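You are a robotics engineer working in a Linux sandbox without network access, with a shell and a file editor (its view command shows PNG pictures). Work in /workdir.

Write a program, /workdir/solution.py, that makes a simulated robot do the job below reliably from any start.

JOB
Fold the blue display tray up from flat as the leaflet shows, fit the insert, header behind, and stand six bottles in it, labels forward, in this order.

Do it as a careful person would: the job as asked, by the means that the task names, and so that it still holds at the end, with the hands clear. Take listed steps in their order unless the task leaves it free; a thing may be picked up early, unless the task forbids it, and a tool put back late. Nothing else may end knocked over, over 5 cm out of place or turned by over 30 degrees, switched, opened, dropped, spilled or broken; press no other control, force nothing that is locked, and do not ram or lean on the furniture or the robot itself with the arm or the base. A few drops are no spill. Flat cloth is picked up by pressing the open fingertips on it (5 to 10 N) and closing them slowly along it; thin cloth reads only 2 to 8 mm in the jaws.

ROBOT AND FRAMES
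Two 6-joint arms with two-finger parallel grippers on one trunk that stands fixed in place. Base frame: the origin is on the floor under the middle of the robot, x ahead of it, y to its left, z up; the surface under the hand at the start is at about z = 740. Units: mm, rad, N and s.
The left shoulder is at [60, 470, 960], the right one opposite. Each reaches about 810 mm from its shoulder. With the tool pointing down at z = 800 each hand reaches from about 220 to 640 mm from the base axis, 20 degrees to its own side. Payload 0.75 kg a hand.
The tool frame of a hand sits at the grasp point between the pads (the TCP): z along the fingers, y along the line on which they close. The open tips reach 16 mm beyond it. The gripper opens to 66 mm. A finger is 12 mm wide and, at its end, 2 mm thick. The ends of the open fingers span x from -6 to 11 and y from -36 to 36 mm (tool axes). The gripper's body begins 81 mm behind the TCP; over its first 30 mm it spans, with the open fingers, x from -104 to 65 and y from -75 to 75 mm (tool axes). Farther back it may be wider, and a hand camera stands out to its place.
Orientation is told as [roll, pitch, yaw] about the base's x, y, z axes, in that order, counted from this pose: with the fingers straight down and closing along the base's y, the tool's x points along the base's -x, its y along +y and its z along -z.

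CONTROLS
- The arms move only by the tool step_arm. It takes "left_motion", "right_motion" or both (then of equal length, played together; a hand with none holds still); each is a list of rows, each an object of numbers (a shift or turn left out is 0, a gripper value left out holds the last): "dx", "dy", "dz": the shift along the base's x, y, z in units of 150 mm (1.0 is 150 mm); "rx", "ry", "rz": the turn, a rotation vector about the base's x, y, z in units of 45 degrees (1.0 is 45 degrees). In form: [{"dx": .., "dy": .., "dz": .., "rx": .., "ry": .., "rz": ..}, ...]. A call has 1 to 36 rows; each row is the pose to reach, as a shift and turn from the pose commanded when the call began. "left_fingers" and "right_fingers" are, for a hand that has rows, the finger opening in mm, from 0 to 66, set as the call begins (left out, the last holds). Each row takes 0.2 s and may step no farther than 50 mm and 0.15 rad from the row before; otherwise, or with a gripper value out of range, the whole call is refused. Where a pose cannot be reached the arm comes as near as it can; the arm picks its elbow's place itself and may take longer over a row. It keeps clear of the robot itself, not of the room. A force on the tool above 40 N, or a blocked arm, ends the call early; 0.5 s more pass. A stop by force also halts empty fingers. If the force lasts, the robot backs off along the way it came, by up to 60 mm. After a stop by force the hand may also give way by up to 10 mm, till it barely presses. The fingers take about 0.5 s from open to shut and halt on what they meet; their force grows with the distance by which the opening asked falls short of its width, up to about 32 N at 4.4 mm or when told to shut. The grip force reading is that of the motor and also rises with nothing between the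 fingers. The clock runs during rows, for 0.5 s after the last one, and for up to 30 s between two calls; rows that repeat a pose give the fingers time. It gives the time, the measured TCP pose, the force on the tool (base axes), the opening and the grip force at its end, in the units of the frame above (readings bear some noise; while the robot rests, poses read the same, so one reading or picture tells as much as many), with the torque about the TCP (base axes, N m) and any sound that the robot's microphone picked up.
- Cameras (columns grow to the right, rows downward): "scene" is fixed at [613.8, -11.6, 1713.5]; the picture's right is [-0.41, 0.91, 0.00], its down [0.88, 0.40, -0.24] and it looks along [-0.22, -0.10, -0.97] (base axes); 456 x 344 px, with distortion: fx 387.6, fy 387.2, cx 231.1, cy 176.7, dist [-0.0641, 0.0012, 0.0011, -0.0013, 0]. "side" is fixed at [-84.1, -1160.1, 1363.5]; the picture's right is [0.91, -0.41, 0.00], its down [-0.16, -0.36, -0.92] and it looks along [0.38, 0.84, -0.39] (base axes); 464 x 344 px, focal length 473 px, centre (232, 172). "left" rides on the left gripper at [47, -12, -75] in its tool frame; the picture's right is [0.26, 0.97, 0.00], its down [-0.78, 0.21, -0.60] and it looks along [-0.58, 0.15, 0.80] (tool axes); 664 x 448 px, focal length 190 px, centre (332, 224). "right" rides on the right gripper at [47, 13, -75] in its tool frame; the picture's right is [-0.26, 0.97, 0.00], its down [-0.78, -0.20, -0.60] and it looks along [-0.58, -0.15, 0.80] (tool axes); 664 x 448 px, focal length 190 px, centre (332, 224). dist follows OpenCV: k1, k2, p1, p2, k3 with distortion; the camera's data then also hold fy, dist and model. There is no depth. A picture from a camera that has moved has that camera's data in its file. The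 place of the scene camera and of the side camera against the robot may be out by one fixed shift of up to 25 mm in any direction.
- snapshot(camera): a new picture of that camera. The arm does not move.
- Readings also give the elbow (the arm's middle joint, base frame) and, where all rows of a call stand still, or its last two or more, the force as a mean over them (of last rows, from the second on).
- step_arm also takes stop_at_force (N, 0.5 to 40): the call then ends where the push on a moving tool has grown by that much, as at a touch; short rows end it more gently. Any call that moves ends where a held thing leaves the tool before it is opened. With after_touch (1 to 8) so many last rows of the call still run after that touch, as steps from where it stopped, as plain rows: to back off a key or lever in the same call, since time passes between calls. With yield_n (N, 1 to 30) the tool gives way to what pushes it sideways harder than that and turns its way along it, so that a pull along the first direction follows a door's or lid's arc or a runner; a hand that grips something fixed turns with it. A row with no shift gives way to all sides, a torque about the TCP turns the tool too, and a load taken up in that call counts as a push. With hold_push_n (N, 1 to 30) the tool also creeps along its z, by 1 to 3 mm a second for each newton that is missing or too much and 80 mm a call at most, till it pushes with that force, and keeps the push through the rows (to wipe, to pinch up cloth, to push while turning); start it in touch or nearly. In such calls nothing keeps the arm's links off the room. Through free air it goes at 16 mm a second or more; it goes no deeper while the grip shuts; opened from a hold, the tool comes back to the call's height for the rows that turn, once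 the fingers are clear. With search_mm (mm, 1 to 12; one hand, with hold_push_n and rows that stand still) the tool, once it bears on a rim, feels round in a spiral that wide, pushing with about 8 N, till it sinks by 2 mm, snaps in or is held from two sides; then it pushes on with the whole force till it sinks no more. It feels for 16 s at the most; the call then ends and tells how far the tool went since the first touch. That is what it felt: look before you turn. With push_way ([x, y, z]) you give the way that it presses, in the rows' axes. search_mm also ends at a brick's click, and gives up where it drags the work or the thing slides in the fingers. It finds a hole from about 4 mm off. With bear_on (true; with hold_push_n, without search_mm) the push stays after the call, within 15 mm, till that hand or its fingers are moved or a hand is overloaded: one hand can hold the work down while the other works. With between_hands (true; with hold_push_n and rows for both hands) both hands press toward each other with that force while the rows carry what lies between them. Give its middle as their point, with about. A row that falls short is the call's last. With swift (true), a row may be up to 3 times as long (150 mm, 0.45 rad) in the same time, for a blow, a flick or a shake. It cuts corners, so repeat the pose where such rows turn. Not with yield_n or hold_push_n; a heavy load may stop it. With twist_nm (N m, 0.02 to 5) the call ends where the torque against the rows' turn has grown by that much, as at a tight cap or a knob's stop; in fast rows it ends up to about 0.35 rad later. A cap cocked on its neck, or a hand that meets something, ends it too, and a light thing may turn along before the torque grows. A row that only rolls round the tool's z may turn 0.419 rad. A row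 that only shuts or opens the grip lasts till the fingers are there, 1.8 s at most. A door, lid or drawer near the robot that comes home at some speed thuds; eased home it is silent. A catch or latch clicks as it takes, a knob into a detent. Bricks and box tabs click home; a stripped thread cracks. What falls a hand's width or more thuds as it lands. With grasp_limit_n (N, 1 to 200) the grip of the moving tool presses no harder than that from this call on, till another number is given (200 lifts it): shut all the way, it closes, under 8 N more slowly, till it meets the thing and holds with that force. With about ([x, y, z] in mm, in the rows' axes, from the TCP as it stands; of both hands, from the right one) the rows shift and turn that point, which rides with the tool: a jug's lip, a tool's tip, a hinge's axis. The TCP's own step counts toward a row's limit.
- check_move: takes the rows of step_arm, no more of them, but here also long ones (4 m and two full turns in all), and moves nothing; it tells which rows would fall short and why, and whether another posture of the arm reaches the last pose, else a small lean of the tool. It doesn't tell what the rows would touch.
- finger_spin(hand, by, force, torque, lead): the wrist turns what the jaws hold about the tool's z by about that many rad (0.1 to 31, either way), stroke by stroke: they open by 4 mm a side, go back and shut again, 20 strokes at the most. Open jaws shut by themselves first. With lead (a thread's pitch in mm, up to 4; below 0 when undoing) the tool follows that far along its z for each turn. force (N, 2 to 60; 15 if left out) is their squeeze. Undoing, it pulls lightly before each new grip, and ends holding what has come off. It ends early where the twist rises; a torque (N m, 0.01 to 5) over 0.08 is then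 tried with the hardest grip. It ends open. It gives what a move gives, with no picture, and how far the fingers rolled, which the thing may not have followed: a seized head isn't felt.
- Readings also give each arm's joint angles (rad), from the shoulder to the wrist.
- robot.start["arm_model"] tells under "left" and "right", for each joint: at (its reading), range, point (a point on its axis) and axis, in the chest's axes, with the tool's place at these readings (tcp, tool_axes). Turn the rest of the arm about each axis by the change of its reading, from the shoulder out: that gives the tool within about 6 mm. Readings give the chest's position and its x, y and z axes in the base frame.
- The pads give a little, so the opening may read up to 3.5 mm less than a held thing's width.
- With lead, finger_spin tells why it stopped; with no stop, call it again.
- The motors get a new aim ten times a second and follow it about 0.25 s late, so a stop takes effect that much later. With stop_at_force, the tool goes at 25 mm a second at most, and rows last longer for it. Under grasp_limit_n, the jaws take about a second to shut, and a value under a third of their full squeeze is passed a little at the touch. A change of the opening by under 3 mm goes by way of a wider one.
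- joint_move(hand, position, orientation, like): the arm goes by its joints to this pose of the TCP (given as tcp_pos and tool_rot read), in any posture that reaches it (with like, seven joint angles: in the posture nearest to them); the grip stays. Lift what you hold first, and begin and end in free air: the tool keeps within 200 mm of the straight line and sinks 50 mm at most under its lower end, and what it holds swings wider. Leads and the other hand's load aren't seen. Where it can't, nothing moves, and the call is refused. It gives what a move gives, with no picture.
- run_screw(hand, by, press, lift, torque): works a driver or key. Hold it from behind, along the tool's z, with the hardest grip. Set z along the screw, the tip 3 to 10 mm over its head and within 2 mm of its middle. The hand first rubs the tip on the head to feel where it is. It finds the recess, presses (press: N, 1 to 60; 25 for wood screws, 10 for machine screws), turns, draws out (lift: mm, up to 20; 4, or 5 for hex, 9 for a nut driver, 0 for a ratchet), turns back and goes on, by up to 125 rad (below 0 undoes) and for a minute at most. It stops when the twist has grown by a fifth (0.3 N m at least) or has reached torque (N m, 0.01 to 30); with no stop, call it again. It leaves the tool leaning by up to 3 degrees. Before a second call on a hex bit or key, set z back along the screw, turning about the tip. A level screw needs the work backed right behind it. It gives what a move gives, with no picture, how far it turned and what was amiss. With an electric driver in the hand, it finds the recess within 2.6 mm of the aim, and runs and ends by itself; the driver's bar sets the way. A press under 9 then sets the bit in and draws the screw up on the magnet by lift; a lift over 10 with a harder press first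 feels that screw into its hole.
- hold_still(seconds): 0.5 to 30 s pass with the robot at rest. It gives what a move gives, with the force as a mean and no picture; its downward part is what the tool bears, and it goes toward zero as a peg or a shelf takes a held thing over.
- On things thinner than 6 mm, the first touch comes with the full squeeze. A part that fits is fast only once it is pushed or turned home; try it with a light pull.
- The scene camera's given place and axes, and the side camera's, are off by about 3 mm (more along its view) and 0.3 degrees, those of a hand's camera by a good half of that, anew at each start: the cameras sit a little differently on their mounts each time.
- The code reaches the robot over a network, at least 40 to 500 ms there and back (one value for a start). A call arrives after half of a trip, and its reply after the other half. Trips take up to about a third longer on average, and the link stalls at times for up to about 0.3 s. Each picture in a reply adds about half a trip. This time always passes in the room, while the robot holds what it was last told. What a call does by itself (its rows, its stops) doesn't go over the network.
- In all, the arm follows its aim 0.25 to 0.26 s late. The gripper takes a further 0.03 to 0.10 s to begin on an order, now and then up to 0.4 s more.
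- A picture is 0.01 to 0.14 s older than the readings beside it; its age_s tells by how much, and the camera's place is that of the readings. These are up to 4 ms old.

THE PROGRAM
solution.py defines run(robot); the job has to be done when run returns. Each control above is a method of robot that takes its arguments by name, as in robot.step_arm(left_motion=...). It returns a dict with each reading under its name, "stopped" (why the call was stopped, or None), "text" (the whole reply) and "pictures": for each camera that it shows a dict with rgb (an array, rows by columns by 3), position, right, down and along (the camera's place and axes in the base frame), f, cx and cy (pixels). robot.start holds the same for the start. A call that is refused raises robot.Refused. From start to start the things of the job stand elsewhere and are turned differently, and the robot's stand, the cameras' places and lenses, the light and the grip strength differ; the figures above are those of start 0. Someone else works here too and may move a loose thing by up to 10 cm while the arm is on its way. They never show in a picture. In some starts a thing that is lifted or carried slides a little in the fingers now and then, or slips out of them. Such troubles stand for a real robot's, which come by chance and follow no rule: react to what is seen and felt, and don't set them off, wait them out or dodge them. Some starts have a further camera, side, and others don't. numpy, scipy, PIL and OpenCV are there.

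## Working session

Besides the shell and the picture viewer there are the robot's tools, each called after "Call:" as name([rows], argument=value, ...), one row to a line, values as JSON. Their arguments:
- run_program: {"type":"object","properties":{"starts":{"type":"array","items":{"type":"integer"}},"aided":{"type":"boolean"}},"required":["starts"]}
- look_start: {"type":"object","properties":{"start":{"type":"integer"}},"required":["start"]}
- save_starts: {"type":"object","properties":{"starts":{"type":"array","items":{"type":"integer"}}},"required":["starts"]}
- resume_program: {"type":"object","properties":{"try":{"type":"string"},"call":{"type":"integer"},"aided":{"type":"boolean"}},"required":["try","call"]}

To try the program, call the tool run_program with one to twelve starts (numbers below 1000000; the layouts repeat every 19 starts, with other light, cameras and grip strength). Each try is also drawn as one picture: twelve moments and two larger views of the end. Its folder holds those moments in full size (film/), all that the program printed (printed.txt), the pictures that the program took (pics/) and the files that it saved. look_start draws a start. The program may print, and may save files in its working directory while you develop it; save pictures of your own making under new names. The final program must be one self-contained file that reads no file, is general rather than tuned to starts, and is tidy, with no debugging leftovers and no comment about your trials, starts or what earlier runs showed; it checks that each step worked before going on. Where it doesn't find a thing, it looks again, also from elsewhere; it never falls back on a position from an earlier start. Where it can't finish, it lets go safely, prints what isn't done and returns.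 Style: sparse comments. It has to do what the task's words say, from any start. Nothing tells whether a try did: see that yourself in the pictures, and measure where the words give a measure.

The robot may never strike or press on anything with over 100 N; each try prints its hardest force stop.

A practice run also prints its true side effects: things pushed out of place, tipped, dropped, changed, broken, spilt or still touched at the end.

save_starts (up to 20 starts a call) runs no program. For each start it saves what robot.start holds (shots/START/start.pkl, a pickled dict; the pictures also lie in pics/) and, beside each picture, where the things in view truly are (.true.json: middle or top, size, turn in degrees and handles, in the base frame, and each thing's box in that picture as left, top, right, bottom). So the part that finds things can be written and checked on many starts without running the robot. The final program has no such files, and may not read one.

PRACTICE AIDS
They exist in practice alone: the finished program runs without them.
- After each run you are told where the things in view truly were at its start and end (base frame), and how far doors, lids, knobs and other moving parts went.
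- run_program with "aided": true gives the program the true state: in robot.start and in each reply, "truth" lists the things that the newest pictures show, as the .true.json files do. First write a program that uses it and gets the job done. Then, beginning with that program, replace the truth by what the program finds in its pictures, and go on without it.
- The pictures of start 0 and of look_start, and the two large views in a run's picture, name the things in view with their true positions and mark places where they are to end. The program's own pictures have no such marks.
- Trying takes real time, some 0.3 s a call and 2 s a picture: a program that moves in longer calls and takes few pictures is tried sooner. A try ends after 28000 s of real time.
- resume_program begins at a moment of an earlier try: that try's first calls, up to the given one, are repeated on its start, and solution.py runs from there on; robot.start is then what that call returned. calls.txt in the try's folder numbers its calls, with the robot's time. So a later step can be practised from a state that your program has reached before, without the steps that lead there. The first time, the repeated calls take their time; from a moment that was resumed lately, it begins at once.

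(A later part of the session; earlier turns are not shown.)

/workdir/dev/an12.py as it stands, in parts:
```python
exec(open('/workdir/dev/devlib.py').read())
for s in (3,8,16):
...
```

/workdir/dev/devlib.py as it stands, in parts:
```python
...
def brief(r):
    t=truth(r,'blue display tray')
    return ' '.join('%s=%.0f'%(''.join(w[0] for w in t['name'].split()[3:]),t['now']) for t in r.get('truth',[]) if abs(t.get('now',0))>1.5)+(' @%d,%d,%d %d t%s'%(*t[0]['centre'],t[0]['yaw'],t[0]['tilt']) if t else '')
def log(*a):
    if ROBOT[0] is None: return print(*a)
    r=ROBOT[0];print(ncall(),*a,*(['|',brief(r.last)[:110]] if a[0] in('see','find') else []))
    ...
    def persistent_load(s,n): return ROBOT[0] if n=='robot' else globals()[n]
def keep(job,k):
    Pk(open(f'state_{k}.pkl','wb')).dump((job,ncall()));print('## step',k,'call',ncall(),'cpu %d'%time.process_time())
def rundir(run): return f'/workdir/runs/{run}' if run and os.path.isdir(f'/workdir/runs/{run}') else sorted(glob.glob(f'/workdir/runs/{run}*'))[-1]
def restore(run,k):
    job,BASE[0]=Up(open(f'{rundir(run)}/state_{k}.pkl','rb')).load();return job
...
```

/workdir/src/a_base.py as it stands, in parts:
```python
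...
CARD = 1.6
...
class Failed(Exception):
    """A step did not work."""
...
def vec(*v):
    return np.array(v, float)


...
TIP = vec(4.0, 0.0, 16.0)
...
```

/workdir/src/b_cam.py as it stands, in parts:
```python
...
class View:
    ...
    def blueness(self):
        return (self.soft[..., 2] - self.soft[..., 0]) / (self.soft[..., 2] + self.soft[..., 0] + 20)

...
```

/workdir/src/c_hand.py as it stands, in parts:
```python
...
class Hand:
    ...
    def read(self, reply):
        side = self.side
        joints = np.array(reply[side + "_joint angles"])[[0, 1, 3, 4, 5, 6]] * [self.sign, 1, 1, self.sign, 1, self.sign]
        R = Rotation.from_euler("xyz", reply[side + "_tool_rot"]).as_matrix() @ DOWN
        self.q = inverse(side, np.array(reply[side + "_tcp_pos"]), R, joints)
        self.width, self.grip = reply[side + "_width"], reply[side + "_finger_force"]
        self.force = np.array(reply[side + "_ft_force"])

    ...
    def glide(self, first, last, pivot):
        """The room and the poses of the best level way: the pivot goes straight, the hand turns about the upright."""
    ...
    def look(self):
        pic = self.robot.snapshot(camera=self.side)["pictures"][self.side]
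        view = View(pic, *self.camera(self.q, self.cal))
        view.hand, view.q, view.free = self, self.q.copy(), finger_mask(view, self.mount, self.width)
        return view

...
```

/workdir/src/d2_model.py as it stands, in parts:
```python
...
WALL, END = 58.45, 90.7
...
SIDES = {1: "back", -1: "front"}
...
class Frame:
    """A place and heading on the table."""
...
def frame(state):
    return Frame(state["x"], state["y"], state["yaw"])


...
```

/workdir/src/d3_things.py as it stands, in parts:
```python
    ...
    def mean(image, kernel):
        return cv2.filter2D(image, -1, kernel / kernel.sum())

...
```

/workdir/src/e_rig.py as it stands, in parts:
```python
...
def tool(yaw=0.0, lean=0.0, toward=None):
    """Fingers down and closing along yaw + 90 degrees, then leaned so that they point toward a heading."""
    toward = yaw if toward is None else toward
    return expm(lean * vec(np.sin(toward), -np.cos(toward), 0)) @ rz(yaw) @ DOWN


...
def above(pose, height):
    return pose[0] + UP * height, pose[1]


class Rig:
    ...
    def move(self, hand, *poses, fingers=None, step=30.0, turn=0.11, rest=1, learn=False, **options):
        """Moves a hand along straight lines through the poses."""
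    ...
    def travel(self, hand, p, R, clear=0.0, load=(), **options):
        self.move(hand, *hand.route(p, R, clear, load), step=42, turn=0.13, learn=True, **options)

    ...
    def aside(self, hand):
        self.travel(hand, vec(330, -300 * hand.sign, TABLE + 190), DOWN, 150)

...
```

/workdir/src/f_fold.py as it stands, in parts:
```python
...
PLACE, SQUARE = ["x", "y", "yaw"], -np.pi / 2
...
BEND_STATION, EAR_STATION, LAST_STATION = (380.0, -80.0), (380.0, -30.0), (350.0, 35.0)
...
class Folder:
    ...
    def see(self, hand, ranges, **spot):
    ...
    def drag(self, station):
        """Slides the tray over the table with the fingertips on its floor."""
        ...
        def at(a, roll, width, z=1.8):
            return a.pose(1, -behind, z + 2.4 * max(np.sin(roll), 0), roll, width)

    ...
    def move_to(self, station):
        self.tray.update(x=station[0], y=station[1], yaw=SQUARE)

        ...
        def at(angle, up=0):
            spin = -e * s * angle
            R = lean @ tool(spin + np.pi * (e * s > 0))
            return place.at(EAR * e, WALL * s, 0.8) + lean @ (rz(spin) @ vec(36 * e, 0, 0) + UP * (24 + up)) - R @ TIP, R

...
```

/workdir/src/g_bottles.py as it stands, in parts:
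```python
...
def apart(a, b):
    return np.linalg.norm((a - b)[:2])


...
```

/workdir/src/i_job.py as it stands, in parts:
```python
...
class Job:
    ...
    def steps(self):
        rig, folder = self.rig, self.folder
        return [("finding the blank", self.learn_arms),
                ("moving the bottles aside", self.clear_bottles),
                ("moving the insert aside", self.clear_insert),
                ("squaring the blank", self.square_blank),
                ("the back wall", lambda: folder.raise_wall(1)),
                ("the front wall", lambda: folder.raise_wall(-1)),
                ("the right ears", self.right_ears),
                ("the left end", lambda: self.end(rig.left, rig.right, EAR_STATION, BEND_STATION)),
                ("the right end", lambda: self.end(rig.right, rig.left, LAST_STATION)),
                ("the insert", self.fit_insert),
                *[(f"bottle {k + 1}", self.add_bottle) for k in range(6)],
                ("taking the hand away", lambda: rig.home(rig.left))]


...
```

View /workdir/pics/look.png

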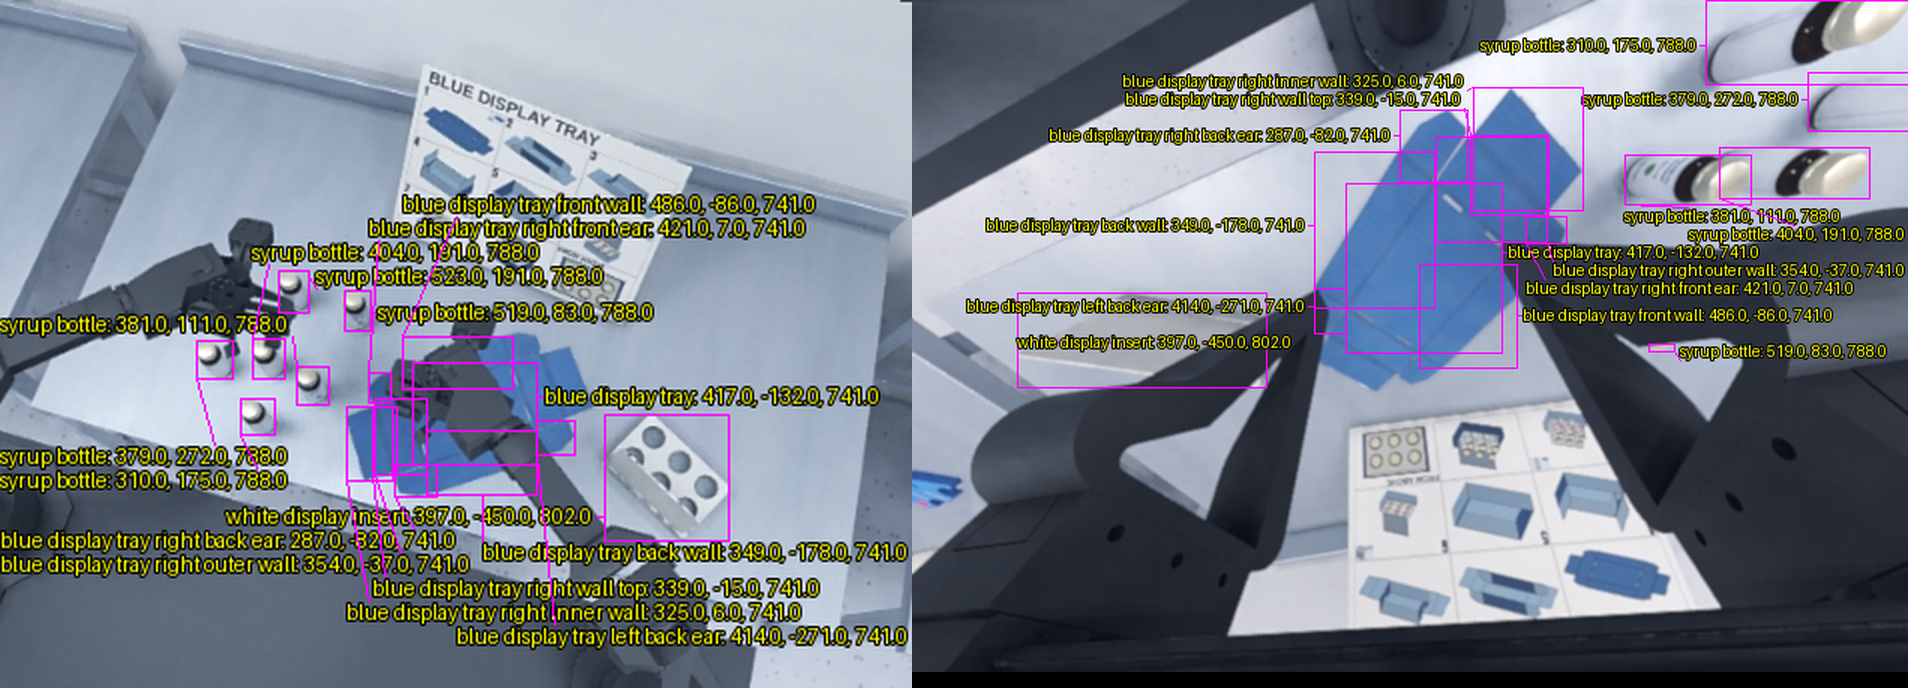

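```bash
cd /workdir && cat > /tmp/ed.py <<'EOF'
def sub(f,a,b):
    f='/workdir/'+f if not f.startswith('/') else f
    s=open(f).read(); assert s.count(a)==1,(s.count(a),a); open(f,'w').write(s.replace(a,b))
EOF
cat >> src/f_fold.py <<'EOF'

    def print_in_front(self, hand):
        """Whether the outside of the near wall bears the pale print that marks the tray's front."""
        place, R = frame(self.tray), tool(0, 0.3)
        self.rig.travel(hand, place.at(0, -WALL - 90, 150) - R @ hand.mount[0], R, 70, fingers=66, rest=2)
        view = hand.look()
        face = np.array([place.at(x, -WALL - CARD, z) for x in range(-70, 71) for z in range(9, 39)])
        blue = view.at(view.blueness(), face)[view.at(view.free, face) > 0]
        if len(blue) < len(face) / 2 or np.median(blue) < 0.2:
            raise Failed("the near wall was not seen")
        log("print", len(blue) / len(face), np.percentile(blue, (2, 10, 25, 50, 75)) * 100, "%.3f" % np.mean(blue < 0.6 * np.percentile(blue, 75)), "|", brief(self.rig.robot.last)[-30:])
        return np.mean(blue < 0.6 * np.percentile(blue, 75)) > 0.06

    def swing(self, hand, turn):
        """Lifts the folded tray by a long wall and sets it square at the last station, turned round by that much more."""
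        rig, place, ways = self.rig, frame(self.tray), []
        goal = Frame(*LAST_STATION, SQUARE + turn)
        for s, flip in itertools.product(SIDES, (0, np.pi)):
            first, last = ((at.at(0, WALL * s, 26) - tool(at.yaw + flip) @ TIP, tool(at.yaw + flip)) for at in (place, goal))
            ways.append((*hand.glide(above(first, 8), above(last, 8), (place.origin - first[0]) @ first[1]), first, last))
        room, poses, first, last = max(ways, key=lambda way: way[0])
        rig.travel(hand, *above(first, 50), 70, fingers=30, grasp_limit_n=200)
        rig.move(hand, first, learn=True)
        rig.move(hand, first, fingers=0, grasp_limit_n=20, rest=4)
        log("swing", "%.2f" % room, hand.width)
        rig.move(hand, *poses, step=12, turn=0.08, fingers=0, grasp_limit_n=200)
        log("swung", hand.width, brief(rig.robot.last))
        rig.move(hand, last)
        rig.move(hand, last, above(last, 55), fingers=24)
        self.move_to(LAST_STATION)

    def face_front(self):
        """Brings the folded tray square to the last station, with its printed wall toward the robot."""
        hand = self.rig.left
        for _ in range(6):
            self.rig.aside(self.rig.right)
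            self.see(hand, {})
            if apart(frame(self.tray).origin, vec(*LAST_STATION, 0)) > 45:
                self.drag(LAST_STATION)
            elif abs(self.tray["yaw"] - SQUARE) > 0.12:
                self.swing(hand, 0)
            elif self.print_in_front(hand):
                return
            else:
                self.swing(hand, np.pi)
        raise Failed("the tray's printed wall is not in front")
EOF
python3 - <<'EOF'
exec(open('/tmp/ed.py').read())
sub('src/i_job.py','''                ("the insert", self.fit_insert),''','''                ("turning the print to the front", folder.face_front),
                ("the insert", self.fit_insert),''')
sub('dev/devlib.py','''def keep(job,k):
''','''def keep(job,k):
    for v,_,_ in job.sightings: v.rgb=v.soft=v.free=None
''')
EOF
cat > /tmp/t.py <<'EOF'
exec(open('/workdir/dev/devlib.py').read())
job=restore('056_start137',1);h=job.rig.left
for dx,dy,yaw in ((0,0,0),(40,0,0),(0,-44,0),(30,-30,0.1),(0,0,1.2),(30,-30,-1.4),(-40,0,0)):
  for turn in (0,np.pi):
    place=Frame(350+dx,35+dy,SQUARE+yaw);goal=Frame(*LAST_STATION,SQUARE+turn);out=[]
    for s,flip in itertools.product(SIDES,(0,np.pi)):
        first,last=((at.at(0,WALL*s,26)-tool(at.yaw+flip)@TIP,tool(at.yaw+flip)) for at in (place,goal))
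        out.append(round(hand_room:=h.glide(above(first,8),above(last,8),(place.origin-first[0])@first[1])[0],2))
    R=tool(0,0.3)
    print(dx,dy,yaw,round(turn),out,'look %.2f'%h.room((place.at(0,-WALL-90,150)-R@h.mount[0],R)))
EOF
python3 /tmp/t.py; ./sol ""; df -h /workdir | tail -1; nproc
```

```text
0 0 0 0 [np.float64(0.21), np.float64(0.24), np.float64(0.36), np.float64(0.3)] look 0.44
0 0 0 3 [np.float64(0.21), np.float64(0.15), np.float64(0.14), np.float64(0.21)] look 0.44
40 0 0 0 [np.float64(0.11), np.float64(0.15), np.float64(0.32), np.float64(0.3)] look 0.42
40 0 0 3 [np.float64(0.11), np.float64(0.05), np.float64(0.09), np.float64(0.2)] look 0.42
0 -44 0 0 [np.float64(0.04), np.float64(0.1), np.float64(0.28), np.float64(0.26)] look 0.37
0 -44 0 3 [np.float64(0.03), np.float64(-0.05), np.float64(0.05), np.float64(0.2)] look 0.37
30 -30 0.1 0 [np.float64(0.01), np.float64(0.09), np.float64(0.26), np.float64(0.22)] look 0.35
30 -30 0.1 3 [np.float64(0.01), np.float64(-0.14), np.float64(0.03), np.float64(0.2)] look 0.35
0 0 1.2 0 [np.float64(0.21), np.float64(0.14), np.float64(0.21), np.float64(0.14)] look -0.13
0 0 1.2 3 [np.float64(0.3), np.float64(0.32), np.float64(0.15), np.float64(0.14)] look -0.13
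30 -30 -1.4 0 [np.float64(-0.14), np.float64(-0.14), np.float64(0.33), np.float64(0.3)] look 0.47
30 -30 -1.4 3 [np.float64(-0.14), np.float64(-0.14), np.float64(0.07), np.float64(0.2)] look 0.47
-40 0 0 0 [np.float64(0.21), np.float64(0.24), np.float64(0.36), np.float64(0.23)] look 0.46
-40 0 0 3 [np.float64(0.26), np.float64(0.19), np.float64(0.17), np.float64(0.21)] look 0.46
/dev/vda        252G  5.8G   76G   8% /
2
```

Call:
run_program(starts=[214,218,220,226,210,211], aided=true)

```text
start 214: the program ran to its end; ended at 1341 s after 734 calls; force stops 0; side effects: none; picture: runs/061_start214/film.png
truly, at the start (base frame, mm): blue display tray middle [429.0, -68.0, 741.0], turned 117.0 degrees; white display insert middle [364.0, -347.0, 802.0], turned 59.0 degrees; syrup bottle middle [329.0, 149.0, 788.0], turned -84.0 degrees; syrup bottle middle [331.0, 258.0, 788.0], turned -9.0 degrees; syrup bottle middle [412.0, 170.0, 788.0], turned -115.0 degrees; syrup bottle middle [426.0, 268.0, 788.0], turned -26.0 degrees; syrup bottle middle [526.0, 173.0, 788.0], turned -162.0 degrees; syrup bottle middle [616.0, 200.0, 788.0], turned -29.0 degrees; blue display tray right back ear middle [306.0, -2.0, 741.0], turned to -0.0 degrees (shut 90.0, open 0.0); blue display tray back wall middle [356.0, -104.0, 741.0], turned to -0.0 degrees (shut 90.0, open 0.0); blue display tray right outer wall middle [378.0, 35.0, 741.0], turned to 0.0 degrees (shut 90.0, open 0.0); blue display tray right wall top middle [366.0, 58.0, 741.0], turned to -0.0 degrees (shut 90.0, open 0.0); blue display tray right inner wall middle [355.0, 81.0, 741.0], turned to -0.0 degrees (shut 90.0, open 0.0); blue display tray left back ear middle [408.0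, -205.0, 741.0], turned to 0.0 degrees (shut 90.0, open 0.0); blue display tray right front ear middle [450.0, 70.0, 741.0], turned to -0.0 degrees (shut 90.0, open 0.0); blue display tray front wall middle [502.0, -31.0, 741.0], turned to -0.0 degrees (shut 90.0, open 0.0)
truly, at the end (base frame, mm): blue display tray middle [360.0, 29.0, 741.0], turned -91.0 degrees; white display insert middle [361.0, 28.0, 804.0], turned -91.0 degrees; syrup bottle middle [380.0, 82.0, 790.0], turned -89.0 degrees; syrup bottle middle [331.0, -25.0, 790.0], turned -89.0 degrees; syrup bottle middle [378.0, -27.0, 790.0], turned -95.0 degrees; syrup bottle middle [380.0, 27.0, 790.0], turned -92.0 degrees; syrup bottle middle [333.0, 28.0, 790.0], turned -92.0 degrees; syrup bottle middle [333.0, 84.0, 790.0], turned -90.0 degrees
truly, parts that move: blue display tray right back ear turns from 90 (shut) to 0 (open) degrees: -0 at the start, -6.8 to 145.4 on the way, 89.5 at the end; blue display tray back wall turns from 90 (shut) to 0 (open) degrees: -0 at the start, -0 to 144.2 on the way, 88 at the end; blue display tray right outer wall turns from 90 (shut) to 0 (open) degrees: 0 at the start, 0 to 90.6 on the way, 89.4 at the end; blue display tray right wall top turns from 90 (shut) to 0 (open) degrees: -0 at the start, -0.1 to 104.7 on the way, 88 at the end; blue display tray right inner wall turns from 90 (shut) to 0 (open) degrees: -0 at the start, -0.1 to 109.1 on the way, 91.7 at the end; blue display tray left back ear turns from 90 (shut) to 0 (open) degrees: 0 at the start, -6.8 to 145.5 on the way, 89.5 at the end; blue display tray right front ear turns from 90 (shut) to 0 (open) degrees: -0 at the start, -10.5 to 146.3 on the way, 89.5 at the end; blue display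 tray front wall turns from 90 (shut) to 0 (open) degrees: -0 at the start, -0 to 146.1 on the way, 87.3 at the end

start 218: the program ran to its end; ended at 1267 s after 645 calls; force stops 0; side effects: none; picture: runs/061_start218/film.png
truly, at the start (base frame, mm): blue display tray middle [464.0, -137.0, 741.0], turned 100.0 degrees; white display insert middle [409.0, -452.0, 802.0], turned 20.0 degrees; syrup bottle middle [289.0, 51.0, 788.0], turned -54.0 degrees; syrup bottle middle [310.0, 119.0, 788.0], turned -128.0 degrees; syrup bottle middle [554.0, 95.0, 788.0], turned -118.0 degrees; syrup bottle middle [444.0, 247.0, 788.0], turned -160.0 degrees; syrup bottle middle [423.0, 120.0, 788.0], turned -135.0 degrees; syrup bottle middle [509.0, 225.0, 788.0], turned -147.0 degrees; blue display tray back wall middle [383.0, -152.0, 741.0], turned to -0.0 degrees (shut 90.0, open 0.0); blue display tray right back ear middle [365.0, -39.0, 741.0], turned to -0.0 degrees (shut 90.0, open 0.0); blue display tray right outer wall middle [444.0, -25.0, 741.0], turned to 0.0 degrees (shut 90.0, open 0.0); blue display tray left back ear middle [404.0, -263.0, 741.0], turned to 0.0 degrees (shut 90.0, open 0.0); blue display tray right wall top middle [440.0, 1.0, 741.0], turned to -0.0 degrees (shut 90.0, open 0.0); blue display tray right inner wall middle [435.0, 26.0, 741.0], turned to -0.0 degrees (shut 90.0, open 0.0); blue display tray left outer wall middle [483.0, -250.0, 741.0], turned to 0.0 degrees (shut 90.0, open 0.0); blue display tray front wall middle [545.0, -123.0, 741.0], turned to -0.0 degrees (shut 90.0, open 0.0)
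truly, at the end (base frame, mm): blue display tray middle [344.0, 33.0, 741.0], turned -90.0 degrees; white display insert middle [345.0, 32.0, 804.0], turned -90.0 degrees; syrup bottle middle [316.0, 86.0, 790.0], turned -91.0 degrees; syrup bottle middle [363.0, -23.0, 790.0], turned -90.0 degrees; syrup bottle middle [363.0, 85.0, 790.0], turned -90.0 degrees; syrup bottle middle [365.0, 32.0, 790.0], turned -88.0 degrees; syrup bottle middle [315.0, -23.0, 790.0], turned -89.0 degrees; syrup bottle middle [317.0, 32.0, 790.0], turned -90.0 degrees
truly, parts that move: blue display tray back wall turns from 90 (shut) to 0 (open) degrees: -0 at the start, -0 to 144.1 on the way, 88.4 at the end; blue display tray right back ear turns from 90 (shut) to 0 (open) degrees: -0 at the start, -6.6 to 144.1 on the way, 89.5 at the end; blue display tray right outer wall turns from 90 (shut) to 0 (open) degrees: 0 at the start, 0 to 90.6 on the way, 89.4 at the end; blue display tray left back ear turns from 90 (shut) to 0 (open) degrees: 0 at the start, -6.6 to 145.7 on the way, 89.5 at the end; blue display tray right wall top turns from 90 (shut) to 0 (open) degrees: -0 at the start, -0.1 to 103.9 on the way, 88.1 at the end; blue display tray right inner wall turns from 90 (shut) to 0 (open) degrees: -0 at the start, -0 to 107.7 on the way, 91 at the end; blue display tray left outer wall turns from 90 (shut) to 0 (open) degrees: 0 at the start, 0 to 90.6 on the way, 89.4 at the end; blue display tray front wall turns from 90 (shut) to 0 (open) degrees: -0 at the start, -0 to 146.1 on the way, 88.1 at the end

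start 220: the program ran to its end; ended at 1338 s after 577 calls; force stops 0; side effects: none; picture: runs/061_start220/film.png
truly, at the start (base frame, mm): blue display tray middle [449.0, -71.0, 741.0], turned 74.0 degrees; white display insert middle [485.0, -386.0, 802.0], turned -136.0 degrees; syrup bottle middle [332.0, 179.0, 788.0], turned 122.0 degrees; syrup bottle middle [329.0, 117.0, 788.0], turned -176.0 degrees; syrup bottle middle [395.0, 173.0, 788.0], turned -13.0 degrees; syrup bottle middle [465.0, 309.0, 788.0], turned -105.0 degrees; syrup bottle middle [565.0, 154.0, 788.0], turned 177.0 degrees; syrup bottle middle [544.0, 257.0, 788.0], turned 164.0 degrees; blue display tray right back ear middle [403.0, 61.0, 741.0], turned to -0.0 degrees (shut 90.0, open 0.0); blue display tray right inner wall middle [495.0, 88.0, 741.0], turned to -0.0 degrees (shut 90.0, open 0.0); blue display tray right wall top middle [488.0, 64.0, 741.0], turned to -0.0 degrees (shut 90.0, open 0.0); blue display tray back wall middle [370.0, -48.0, 741.0], turned to -0.0 degrees (shut 90.0, open 0.0); blue display tray right outer wall middle [481.0, 39.0, 741.0], turned to 0.0 degrees (shut 90.0, open 0.0); blue display tray left back ear middle [340.0, -158.0, 741.0], turned to 0.0 degrees (shut 90.0, open 0.0); blue display tray left outer wall middle [417.0, -181.0, 741.0], turned to 0.0 degrees (shut 90.0, open 0.0); blue display tray left wall top middle [410.0, -206.0, 741.0], turned to -0.0 degrees (shut 90.0, open 0.0)
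truly, at the end (base frame, mm): blue display tray middle [351.0, 38.0, 741.0], turned -90.0 degrees; white display insert middle [351.0, 37.0, 804.0], turned -89.0 degrees; syrup bottle middle [370.0, 38.0, 790.0], turned -87.0 degrees; syrup bottle middle [323.0, 38.0, 790.0], turned -86.0 degrees; syrup bottle middle [371.0, -17.0, 790.0], turned -90.0 degrees; syrup bottle middle [323.0, -17.0, 790.0], turned -88.0 degrees; syrup bottle middle [322.0, 90.0, 790.0], turned -89.0 degrees; syrup bottle middle [370.0, 92.0, 790.0], turned -87.0 degrees
truly, parts that move: blue display tray right back ear turns from 90 (shut) to 0 (open) degrees: -0 at the start, -7.3 to 144.8 on the way, 89.5 at the end; blue display tray right inner wall turns from 90 (shut) to 0 (open) degrees: -0 at the start, -0 to 106.8 on the way, 90.7 at the end; blue display tray right wall top turns from 90 (shut) to 0 (open) degrees: -0 at the start, -0.1 to 104.2 on the way, 88.9 at the end; blue display tray back wall turns from 90 (shut) to 0 (open) degrees: -0 at the start, -0 to 144.6 on the way, 88.4 at the end; blue display tray right outer wall turns from 90 (shut) to 0 (open) degrees: 0 at the start, 0 to 90.6 on the way, 89.4 at the end; blue display tray left back ear turns from 90 (shut) to 0 (open) degrees: 0 at the start, -7.4 to 146 on the way, 89.5 at the end; blue display tray left outer wall turns from 90 (shut) to 0 (open) degrees: 0 at the start, 0 to 90.6 on the way, 89.4 at the end; blue display tray left wall top turns from 90 (shut) to 0 (open) degrees: -0 at the start, -0 to 104.3 on the way, 88.7 at the end

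start 226: the program ran to its end; ended at 1477 s after 713 calls; force stops 0; side effects: none; picture: runs/061_start226/film.png
truly, at the start (base frame, mm): blue display tray middle [403.0, -126.0, 741.0], turned 127.0 degrees; white display insert middle [407.0, -449.0, 802.0], turned 14.0 degrees; syrup bottle middle [503.0, 106.0, 788.0], turned -24.0 degrees; syrup bottle middle [302.0, 221.0, 788.0], turned 63.0 degrees; syrup bottle middle [396.0, 151.0, 788.0], turned -152.0 degrees; syrup bottle middle [373.0, 231.0, 788.0], turned -30.0 degrees; syrup bottle middle [591.0, 172.0, 788.0], turned -86.0 degrees; syrup bottle middle [514.0, 172.0, 788.0], turned -166.0 degrees; blue display tray back wall middle [337.0, -175.0, 741.0], turned to -0.0 degrees (shut 90.0, open 0.0); blue display tray right back ear middle [270.0, -83.0, 741.0], turned to -0.0 degrees (shut 90.0, open 0.0); blue display tray right outer wall middle [334.0, -34.0, 741.0], turned to 0.0 degrees (shut 90.0, open 0.0); blue display tray right wall top middle [319.0, -13.0, 741.0], turned to -0.0 degrees (shut 90.0, open 0.0); blue display tray left back ear middle [407.0, -265.0, 741.0], turned to 0.0 degrees (shut 90.0, open 0.0); blue display tray right inner wall middle [304.0, 7.0, 741.0], turned to -0.0 degrees (shut 90.0, open 0.0); blue display tray front wall middle [469.0, -76.0, 741.0], turned to -0.0 degrees (shut 90.0, open 0.0); blue display tray left outer wall middle [472.0, -217.0, 741.0], turned to 0.0 degrees (shut 90.0, open 0.0)
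truly, at the end (base frame, mm): blue display tray middle [409.0, -250.0, 741.0], turned -100.0 degrees; white display insert middle [407.0, -251.0, 804.0], turned -100.0 degrees; syrup bottle middle [559.0, 324.0, 788.0], turned -24.0 degrees; syrup bottle middle [319.0, 324.0, 788.0], turned 63.0 degrees; syrup bottle middle [439.0, 323.0, 788.0], turned -151.0 degrees; syrup bottle middle [379.0, 324.0, 788.0], turned -29.0 degrees; syrup bottle middle [619.0, 322.0, 788.0], turned -86.0 degrees; syrup bottle middle [500.0, 323.0, 788.0], turned -166.0 degrees; blue display tray right wall top middle [393.0, -337.0, 788.0], turned to 88.5 degrees (shut 90.0, open 0.0); blue display tray right front ear middle [359.0, -331.0, 764.0], turned to 89.5 degrees (shut 90.0, open 0.0); blue display tray right outer wall middle [392.0, -339.0, 765.0], turned to 89.4 degrees (shut 90.0, open 0.0); blue display tray right inner wall middle [393.0, -334.0, 765.0], turned to 91.1 degrees (shut 90.0, open 0.0); blue display tray right back ear middle [426.0, -343.0, 764.0], turned to 89.5 degrees (shut 90.0, open 0.0); blue display tray front wall middle [350.0, -239.0, 765.0], turned to 87.9 degrees (shut 90.0, open 0.0); blue display tray back wall middle [467.0, -260.0, 765.0], turned to 88.3 degrees (shut 90.0, open 0.0)
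truly, parts that move: blue display tray back wall turns from 90 (shut) to 0 (open) degrees: -0 at the start, -0 to 144 on the way, 88.3 at the end; blue display tray right back ear turns from 90 (shut) to 0 (open) degrees: -0 at the start, -6.5 to 145.2 on the way, 89.5 at the end; blue display tray right outer wall turns from 90 (shut) to 0 (open) degrees: 0 at the start, 0 to 90.6 on the way, 89.4 at the end; blue display tray right wall top turns from 90 (shut) to 0 (open) degrees: -0 at the start, -0 to 103.6 on the way, 88.5 at the end; blue display tray left back ear turns from 90 (shut) to 0 (open) degrees: 0 at the start, -6.5 to 146.2 on the way, 89.5 at the end; blue display tray right inner wall turns from 90 (shut) to 0 (open) degrees: -0 at the start, -0 to 107.5 on the way, 91.1 at the end; blue display tray front wall turns from 90 (shut) to 0 (open) degrees: -0 at the start, -0 to 146.2 on the way, 87.9 at the end; blue display tray left outer wall turns from 90 (shut) to 0 (open) degrees: 0 at the start, 0 to 90.6 on the way, 89.4 at the end

start 210: the program ran to its end; ended at 1380 s after 649 calls; force stops 1, the hardest at 40 N; side effects: none; picture: runs/061_start210/film.png
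truly, at the start (base frame, mm): blue display tray middle [447.0, -122.0, 741.0], turned -140.0 degrees; white display insert middle [419.0, -531.0, 802.0], turned -169.0 degrees; syrup bottle middle [362.0, 156.0, 788.0], turned -33.0 degrees; syrup bottle middle [283.0, 243.0, 788.0], turned 30.0 degrees; syrup bottle middle [585.0, 173.0, 788.0], turned -69.0 degrees; syrup bottle middle [390.0, 253.0, 788.0], turned -1.0 degrees; syrup bottle middle [575.0, 79.0, 788.0], turned -123.0 degrees; syrup bottle middle [553.0, 294.0, 788.0], turned -173.0 degrees; blue display tray right front ear middle [308.0, -134.0, 741.0], turned to -0.0 degrees (shut 90.0, open 0.0); blue display tray right outer wall middle [359.0, -196.0, 741.0], turned to 0.0 degrees (shut 90.0, open 0.0); blue display tray right wall top middle [340.0, -212.0, 741.0], turned to -0.0 degrees (shut 90.0, open 0.0); blue display tray right inner wall middle [320.0, -229.0, 741.0], turned to -0.0 degrees (shut 90.0, open 0.0); blue display tray front wall middle [394.0, -59.0, 741.0], turned to -0.0 degrees (shut 90.0, open 0.0); blue display tray right back ear middle [412.0, -257.0, 741.0], turned to -0.0 degrees (shut 90.0, open 0.0); blue display tray back wall middle [500.0, -184.0, 741.0], turned to -0.0 degrees (shut 90.0, open 0.0); blue display tray left front ear middle [481.0, 13.0, 741.0], turned to -0.0 degrees (shut 90.0, open 0.0)
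truly, at the end (base frame, mm): blue display tray middle [347.0, 46.0, 741.0], turned -89.0 degrees; white display insert middle [349.0, 46.0, 804.0], turned -90.0 degrees; syrup bottle middle [369.0, 46.0, 790.0], turned -91.0 degrees; syrup bottle middle [320.0, -7.0, 790.0], turned -89.0 degrees; syrup bottle middle [320.0, 99.0, 790.0], turned -87.0 degrees; syrup bottle middle [367.0, -9.0, 790.0], turned -91.0 degrees; syrup bottle middle [320.0, 45.0, 790.0], turned -91.0 degrees; syrup bottle middle [369.0, 100.0, 790.0], turned -90.0 degrees
truly, parts that move: blue display tray right front ear turns from 90 (shut) to 0 (open) degrees: -0 at the start, -7.7 to 145.1 on the way, 89.5 at the end; blue display tray right outer wall turns from 90 (shut) to 0 (open) degrees: 0 at the start, 0 to 90.6 on the way, 89.4 at the end; blue display tray right wall top turns from 90 (shut) to 0 (open) degrees: -0 at the start, -0 to 104.4 on the way, 88.1 at the end; blue display tray right inner wall turns from 90 (shut) to 0 (open) degrees: -0 at the start, -0 to 106.9 on the way, 92.2 at the end; blue display tray front wall turns from 90 (shut) to 0 (open) degrees: -0 at the start, -0 to 144.7 on the way, 88.3 at the end; blue display tray right back ear turns from 90 (shut) to 0 (open) degrees: -0 at the start, -9.2 to 146.3 on the way, 89.5 at the end; blue display tray back wall turns from 90 (shut) to 0 (open) degrees: -0 at the start, -0 to 145.5 on the way, 86.2 at the end; blue display tray left front ear turns from 90 (shut) to 0 (open) degrees: -0 at the start, -7.7 to 144.6 on the way, 89.5 at the end

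start 211: the program ran to its end; ended at 1710 s after 849 calls; force stops 0; side effects: none; picture: runs/061_start211/film.png
truly, at the start (base frame, mm): blue display tray middle [374.0, -244.0, 741.0], turned -88.0 degrees; white display insert middle [387.0, -652.0, 802.0], turned 35.0 degrees; syrup bottle middle [293.0, -35.0, 788.0], turned -30.0 degrees; syrup bottle middle [276.0, 55.0, 788.0], turned -134.0 degrees; syrup bottle middle [383.0, 18.0, 788.0], turned -87.0 degrees; syrup bottle middle [382.0, 131.0, 788.0], turned -2.0 degrees; syrup bottle middle [479.0, 1.0, 788.0], turned -113.0 degrees; syrup bottle middle [587.0, 28.0, 788.0], turned -153.0 degrees; blue display tray right back ear middle [459.0, -355.0, 741.0], turned to 0.0 degrees (shut 90.0, open 0.0); blue display tray right outer wall middle [378.0, -359.0, 741.0], turned to 0.0 degrees (shut 90.0, open 0.0); blue display tray left inner wall middle [368.0, -79.0, 741.0], turned to -0.0 degrees (shut 90.0, open 0.0); blue display tray right wall top middle [379.0, -385.0, 741.0], turned to -0.0 degrees (shut 90.0, open 0.0); blue display tray right inner wall middle [380.0, -410.0, 741.0], turned to -0.0 degrees (shut 90.0, open 0.0); blue display tray left wall top middle [369.0, -104.0, 741.0], turned to -0.0 degrees (shut 90.0, open 0.0); blue display tray back wall middle [456.0, -241.0, 741.0], turned to -0.0 degrees (shut 90.0, open 0.0); blue display tray right front ear middle [298.0, -361.0, 741.0], turned to 0.0 degrees (shut 90.0, open 0.0)
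truly, at the end (base frame, mm): blue display tray middle [355.0, 42.0, 741.0], turned -89.0 degrees; white display insert middle [355.0, 43.0, 804.0], turned -89.0 degrees; syrup bottle middle [324.0, 97.0, 790.0], turned -86.0 degrees; syrup bottle middle [327.0, -13.0, 790.0], turned -89.0 degrees; syrup bottle middle [375.0, 43.0, 790.0], turned -88.0 degrees; syrup bottle middle [375.0, -11.0, 790.0], turned -89.0 degrees; syrup bottle middle [326.0, 43.0, 790.0], turned -90.0 degrees; syrup bottle middle [372.0, 98.0, 790.0], turned -88.0 degrees; grey closure tray middle [405.0, 840.0, 746.0], turned -90.0 degrees
truly, parts that move: blue display tray right back ear turns from 90 (shut) to 0 (open) degrees: 0 at the start, -9.9 to 145.7 on the way, 89.5 at the end; blue display tray right outer wall turns from 90 (shut) to 0 (open) degrees: 0 at the start, 0 to 90.6 on the way, 89.4 at the end; blue display tray left inner wall turns from 90 (shut) to 0 (open) degrees: -0 at the start, -0 to 108.5 on the way, 91.5 at the end; blue display tray right wall top turns from 90 (shut) to 0 (open) degrees: -0 at the start, -0 to 104.1 on the way, 88.3 at the end; blue display tray right inner wall turns from 90 (shut) to 0 (open) degrees: -0 at the start, -0 to 106.1 on the way, 92.1 at the end; blue display tray left wall top turns from 90 (shut) to 0 (open) degrees: -0 at the start, -0.1 to 103.6 on the way, 88.4 at the end; blue display tray back wall turns from 90 (shut) to 0 (open) degrees: -0 at the start, -0 to 145.9 on the way, 86.5 at the end; blue display tray right front ear turns from 90 (shut) to 0 (open) degrees: 0 at the start, -6.4 to 145.8 on the way, 89.5 at the end
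```

```bash
cd /workdir && ./build; N=6 ./brief; for d in runs/061_*; do echo $d; sed -n '/## step 9 /,/## step 10 /p' $d/out.txt | cut -c1-210; done
```

```text
2090 lines
== runs/061_start210 ## step 18 call 649 cpu 45
   !! 157 stopped in row 2 (right hand): the force on the tool passed its limit at 40 N (t []
squaring the blank: stopped in row 2 (right hand): the force on the tool passed its limit at 40 N (the readings are from after the stop); the commanded pose is now the me
   FAIL at 157 [('square_blank', 2016), ('settled', 1134), ('drag', 1111), ('slide', 1099), ('move', 923)]
bottle 1: a bottle does not go into its hole
   FAIL at 504 [('add_bottle', 2074), ('stand_in', 1797)]
== runs/061_start211 ## step 18 call 849 cpu 96
bottle 1: the insert was not found
   FAIL at 515 [('add_bottle', 2072), ('find', 1848)]
bottle 1: the insert was not found
   FAIL at 557 [('add_bottle', 2072), ('find', 1848)]
bottle 1: the insert was not found
   FAIL at 599 [('add_bottle', 2072), ('find', 1848)]
== runs/061_start214 ## step 18 call 734 cpu 42
   !! 357 stopped in row 11 (right hand): the held thing left the tool; the commanded pose []
the front wall: stopped in row 11 (right hand): the held thing left the tool; the commanded pose is now the measured one
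   FAIL at 357 [('<lambda>', 2113), ('raise_wall', 1260), ('pinch_up', 1188), ('move', 923)]
bottle 1: a bottle does not go into its hole
   FAIL at 584 [('add_bottle', 2074), ('stand_in', 1797)]
== runs/061_start218 ## step 18 call 645 cpu 45
the right end: the right end sprang open
   FAIL at 399 [('<lambda>', 2116), ('end', 2047), ('lock_end', 1422)]
the insert: the insert is not in the hand
   FAIL at 480 [('fit_insert', 2062), ('fit', 1927), ('check_grip', 1892)]
== runs/061_start220 ## step 18 call 577 cpu 35
moving the insert aside: the insert is not where it was
   FAIL at 100 [('clear_insert', 2010), ('set_aside', 1914), ('pick', 1873)]
== runs/061_start226 ## step 11 call 474 cpu 34
the insert: the insert is not in the hand
   FAIL at 433 [('fit_insert', 2062), ('fit', 1927), ('check_grip', 1892)]
bottle 1: the left arm cannot reach [453. -35. 850.]
   FAIL at 490 [('add_bottle', 2074), ('stand_in', 1780), ('bring', 1655), ('carry', 1646), ('move', 905), ('plan', 369)]
bottle 1: the left arm cannot reach [452. -35. 850.]
   FAIL at 520 [('add_bottle', 2074), ('stand_in', 1780), ('bring', 1655), ('carry', 1646), ('move', 905), ('plan', 369)]
runs/061_start210
## step 9 call 441 cpu 33
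444 see 354.5 42.7 -89.3 b=86.9 f=88.0 lbe=84.7 lfe=82.0 li=90.0 lo=90.0 lt=90.0 rbe=85.1 rfe=82.4 ri=90.0 ro=90.0 rt=90.0 0.0013 | lwt=88 low=89 liw=92 lbe=90 lfe=90 bw=86 fw=88 rwt=88 @347,46,741 -89 t0
446 print 1.0 [ 7.   9.5 14.8 30.9 38.6] 0.402 | t=88 riw=92 @347,46,741 -89 t0
## step 10 call 446 cpu 34
runs/061_start211
## step 9 call 438 cpu 73
441 see 350.4 41.1 -89.3 b=86.9 f=88.0 lbe=84.6 lfe=80.3 li=90.0 lo=90.0 lt=90.0 rbe=83.7 rfe=83.0 ri=90.0 ro=90.0 rt=90.0 0.0044 | lwt=88 low=89 liw=92 lbe=90 lfe=90 bw=86 fw=89 rwt=88 @355,42,741 -89 t0
443 print 1.0 [10.7 13.3 18.  31.5 41.5] 0.414 | t=88 riw=92 @355,42,741 -89 t0
## step 10 call 443 cpu 73
runs/061_start214
## step 9 call 513 cpu 30
516 see 353.7 43.1 -89.5 b=87.0 f=88.0 lbe=85.2 lfe=83.1 li=90.0 lo=90.0 lt=90.0 rbe=84.3 rfe=83.1 ri=90.0 ro=90.0 rt=90.0 0.0014 | rwt=88 row=89 riw=92 rfe=90 rbe=90 bw=88 fw=86 lwt=89 @359,38,741 89 t0
518 print 1.0 [38.6 39.6 40.3 41.1 41.7] 0.000 | wt=89 liw=91 @359,38,741 89 t0
521 swing 0.22 1.3
523 swung 0.7 fw=87 lfe=90 rfe=90 liw=91 lwt=89 low=89 riw=92 rwt=88 @359,30,750 -91 t2
528 see 354.0 33.1 -89.7 b=87.0 f=88.0 lbe=85.2 lfe=83.1 li=90.0 lo=90.0 lt=90.0 rbe=84.3 rfe=83.1 ri=90.0 ro=90.0 rt=90.0 0.0021 | lwt=89 low=89 liw=91 lfe=90 lbe=90 fw=87 bw=88 rwt=88 @360,28,741 -91 t0
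530 print 1.0 [ 7.1  9.6 15.1 32.2 39. ] 0.397 | t=88 riw=92 @360,28,741 -91 t0
## step 10 call 530 cpu 31
runs/061_start218
## step 9 call 441 cpu 36
444 see 353.4 39.3 -89.0 b=87.8 f=88.0 lbe=85.6 lfe=82.6 li=90.0 lo=90.0 lt=90.0 rbe=83.8 rfe=81.0 ri=90.0 ro=90.0 rt=90.0 0.0018 | rwt=88 row=89 riw=91 rfe=90 rbe=90 fw=86 bw=88 lwt=88 @344,39,741 90 t0
446 print 1.0 [40.9 41.8 42.7 43.5 44.1] 0.000 | ow=89 liw=92 @344,39,741 90 t0
449 swing 0.21 1.6
451 swung 1.0 fw=88 lfe=90 rfe=90 liw=92 lwt=88 low=89 riw=91 rwt=88 @343,34,746 -90 t2
456 see 351.5 33.2 -89.8 b=87.8 f=88.0 lbe=85.6 lfe=82.6 li=90.0 lo=90.0 lt=90.0 rbe=83.8 rfe=81.0 ri=90.0 ro=90.0 rt=90.0 0.0018 | lwt=88 low=89 liw=92 lfe=90 lbe=90 fw=88 bw=88 rwt=88 @343,33,741 -90 t0
458 print 1.0 [11.1 13.6 18.5 34.7 41.3] 0.380 | t=88 riw=91 @343,33,741 -90 t0
## step 10 call 458 cpu 37
runs/061_start220
## step 9 call 385 cpu 26
388 see 353.9 38.2 -89.5 b=86.9 f=88.0 lbe=85.8 lfe=82.5 li=90.0 lo=90.0 lt=90.0 rbe=83.3 rfe=82.8 ri=90.0 ro=90.0 rt=90.0 0.0012 | rwt=89 row=89 riw=91 rfe=90 rbe=90 fw=86 bw=88 lwt=89 @349,45,741 91 t0
390 print 1.0 [40.8 41.7 42.5 43.2 43.8] 0.000 | wt=89 liw=92 @349,45,741 91 t0
393 swing 0.21 1.1
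395 swung 0.7 fw=87 lfe=90 rfe=90 liw=92 lwt=89 low=89 riw=91 rwt=89 @350,39,746 -90 t3
400 see 355.2 30.5 -90.0 b=86.9 f=88.0 lbe=85.8 lfe=82.5 li=90.0 lo=90.0 lt=90.0 rbe=83.3 rfe=82.8 ri=90.0 ro=90.0 rt=90.0 0.0018 | lwt=89 low=89 liw=92 lfe=90 lbe=90 fw=88 bw=88 rwt=89 @351,38,741 -90 t0
402 print 1.0 [ 9.8 12.2 17.3 33.2 41.1] 0.399 | t=89 riw=91 @351,38,741 -90 t0
## step 10 call 402 cpu 27
runs/061_start226
## step 9 call 396 cpu 29
399 see 352.8 38.6 -89.1 b=87.6 f=88.0 lbe=85.3 lfe=82.8 li=90.0 lo=90.0 lt=90.0 rbe=84.0 rfe=84.2 ri=90.0 ro=90.0 rt=90.0 0.0012 | rwt=89 row=89 riw=91 rbe=90 rfe=90 bw=88 fw=86 lwt=89 @353,38,741 90 t0
401 print 1.0 [41.1 42.  42.9 43.6 44.1] 0.000 | wt=89 liw=92 @353,38,741 90 t0
404 swing 0.21 1.2
406 swung 0.9 fw=87 lfe=90 rfe=90 liw=92 lwt=88 low=89 riw=91 rwt=89 @353,31,745 -91 t3
411 see 353.1 31.6 -90.0 b=87.6 f=88.0 lbe=85.3 lfe=82.8 li=90.0 lo=90.0 lt=90.0 rbe=84.0 rfe=84.2 ri=90.0 ro=90.0 rt=90.0 0.0013 | lwt=88 low=89 liw=92 lfe=90 lbe=90 fw=88 bw=88 rwt=89 @353,31,741 -90 t0
413 print 1.0 [10.3 12.9 18.6 36.  42. ] 0.367 | t=89 riw=91 @353,31,741 -90 t0
## step 10 call 413 cpu 30
```

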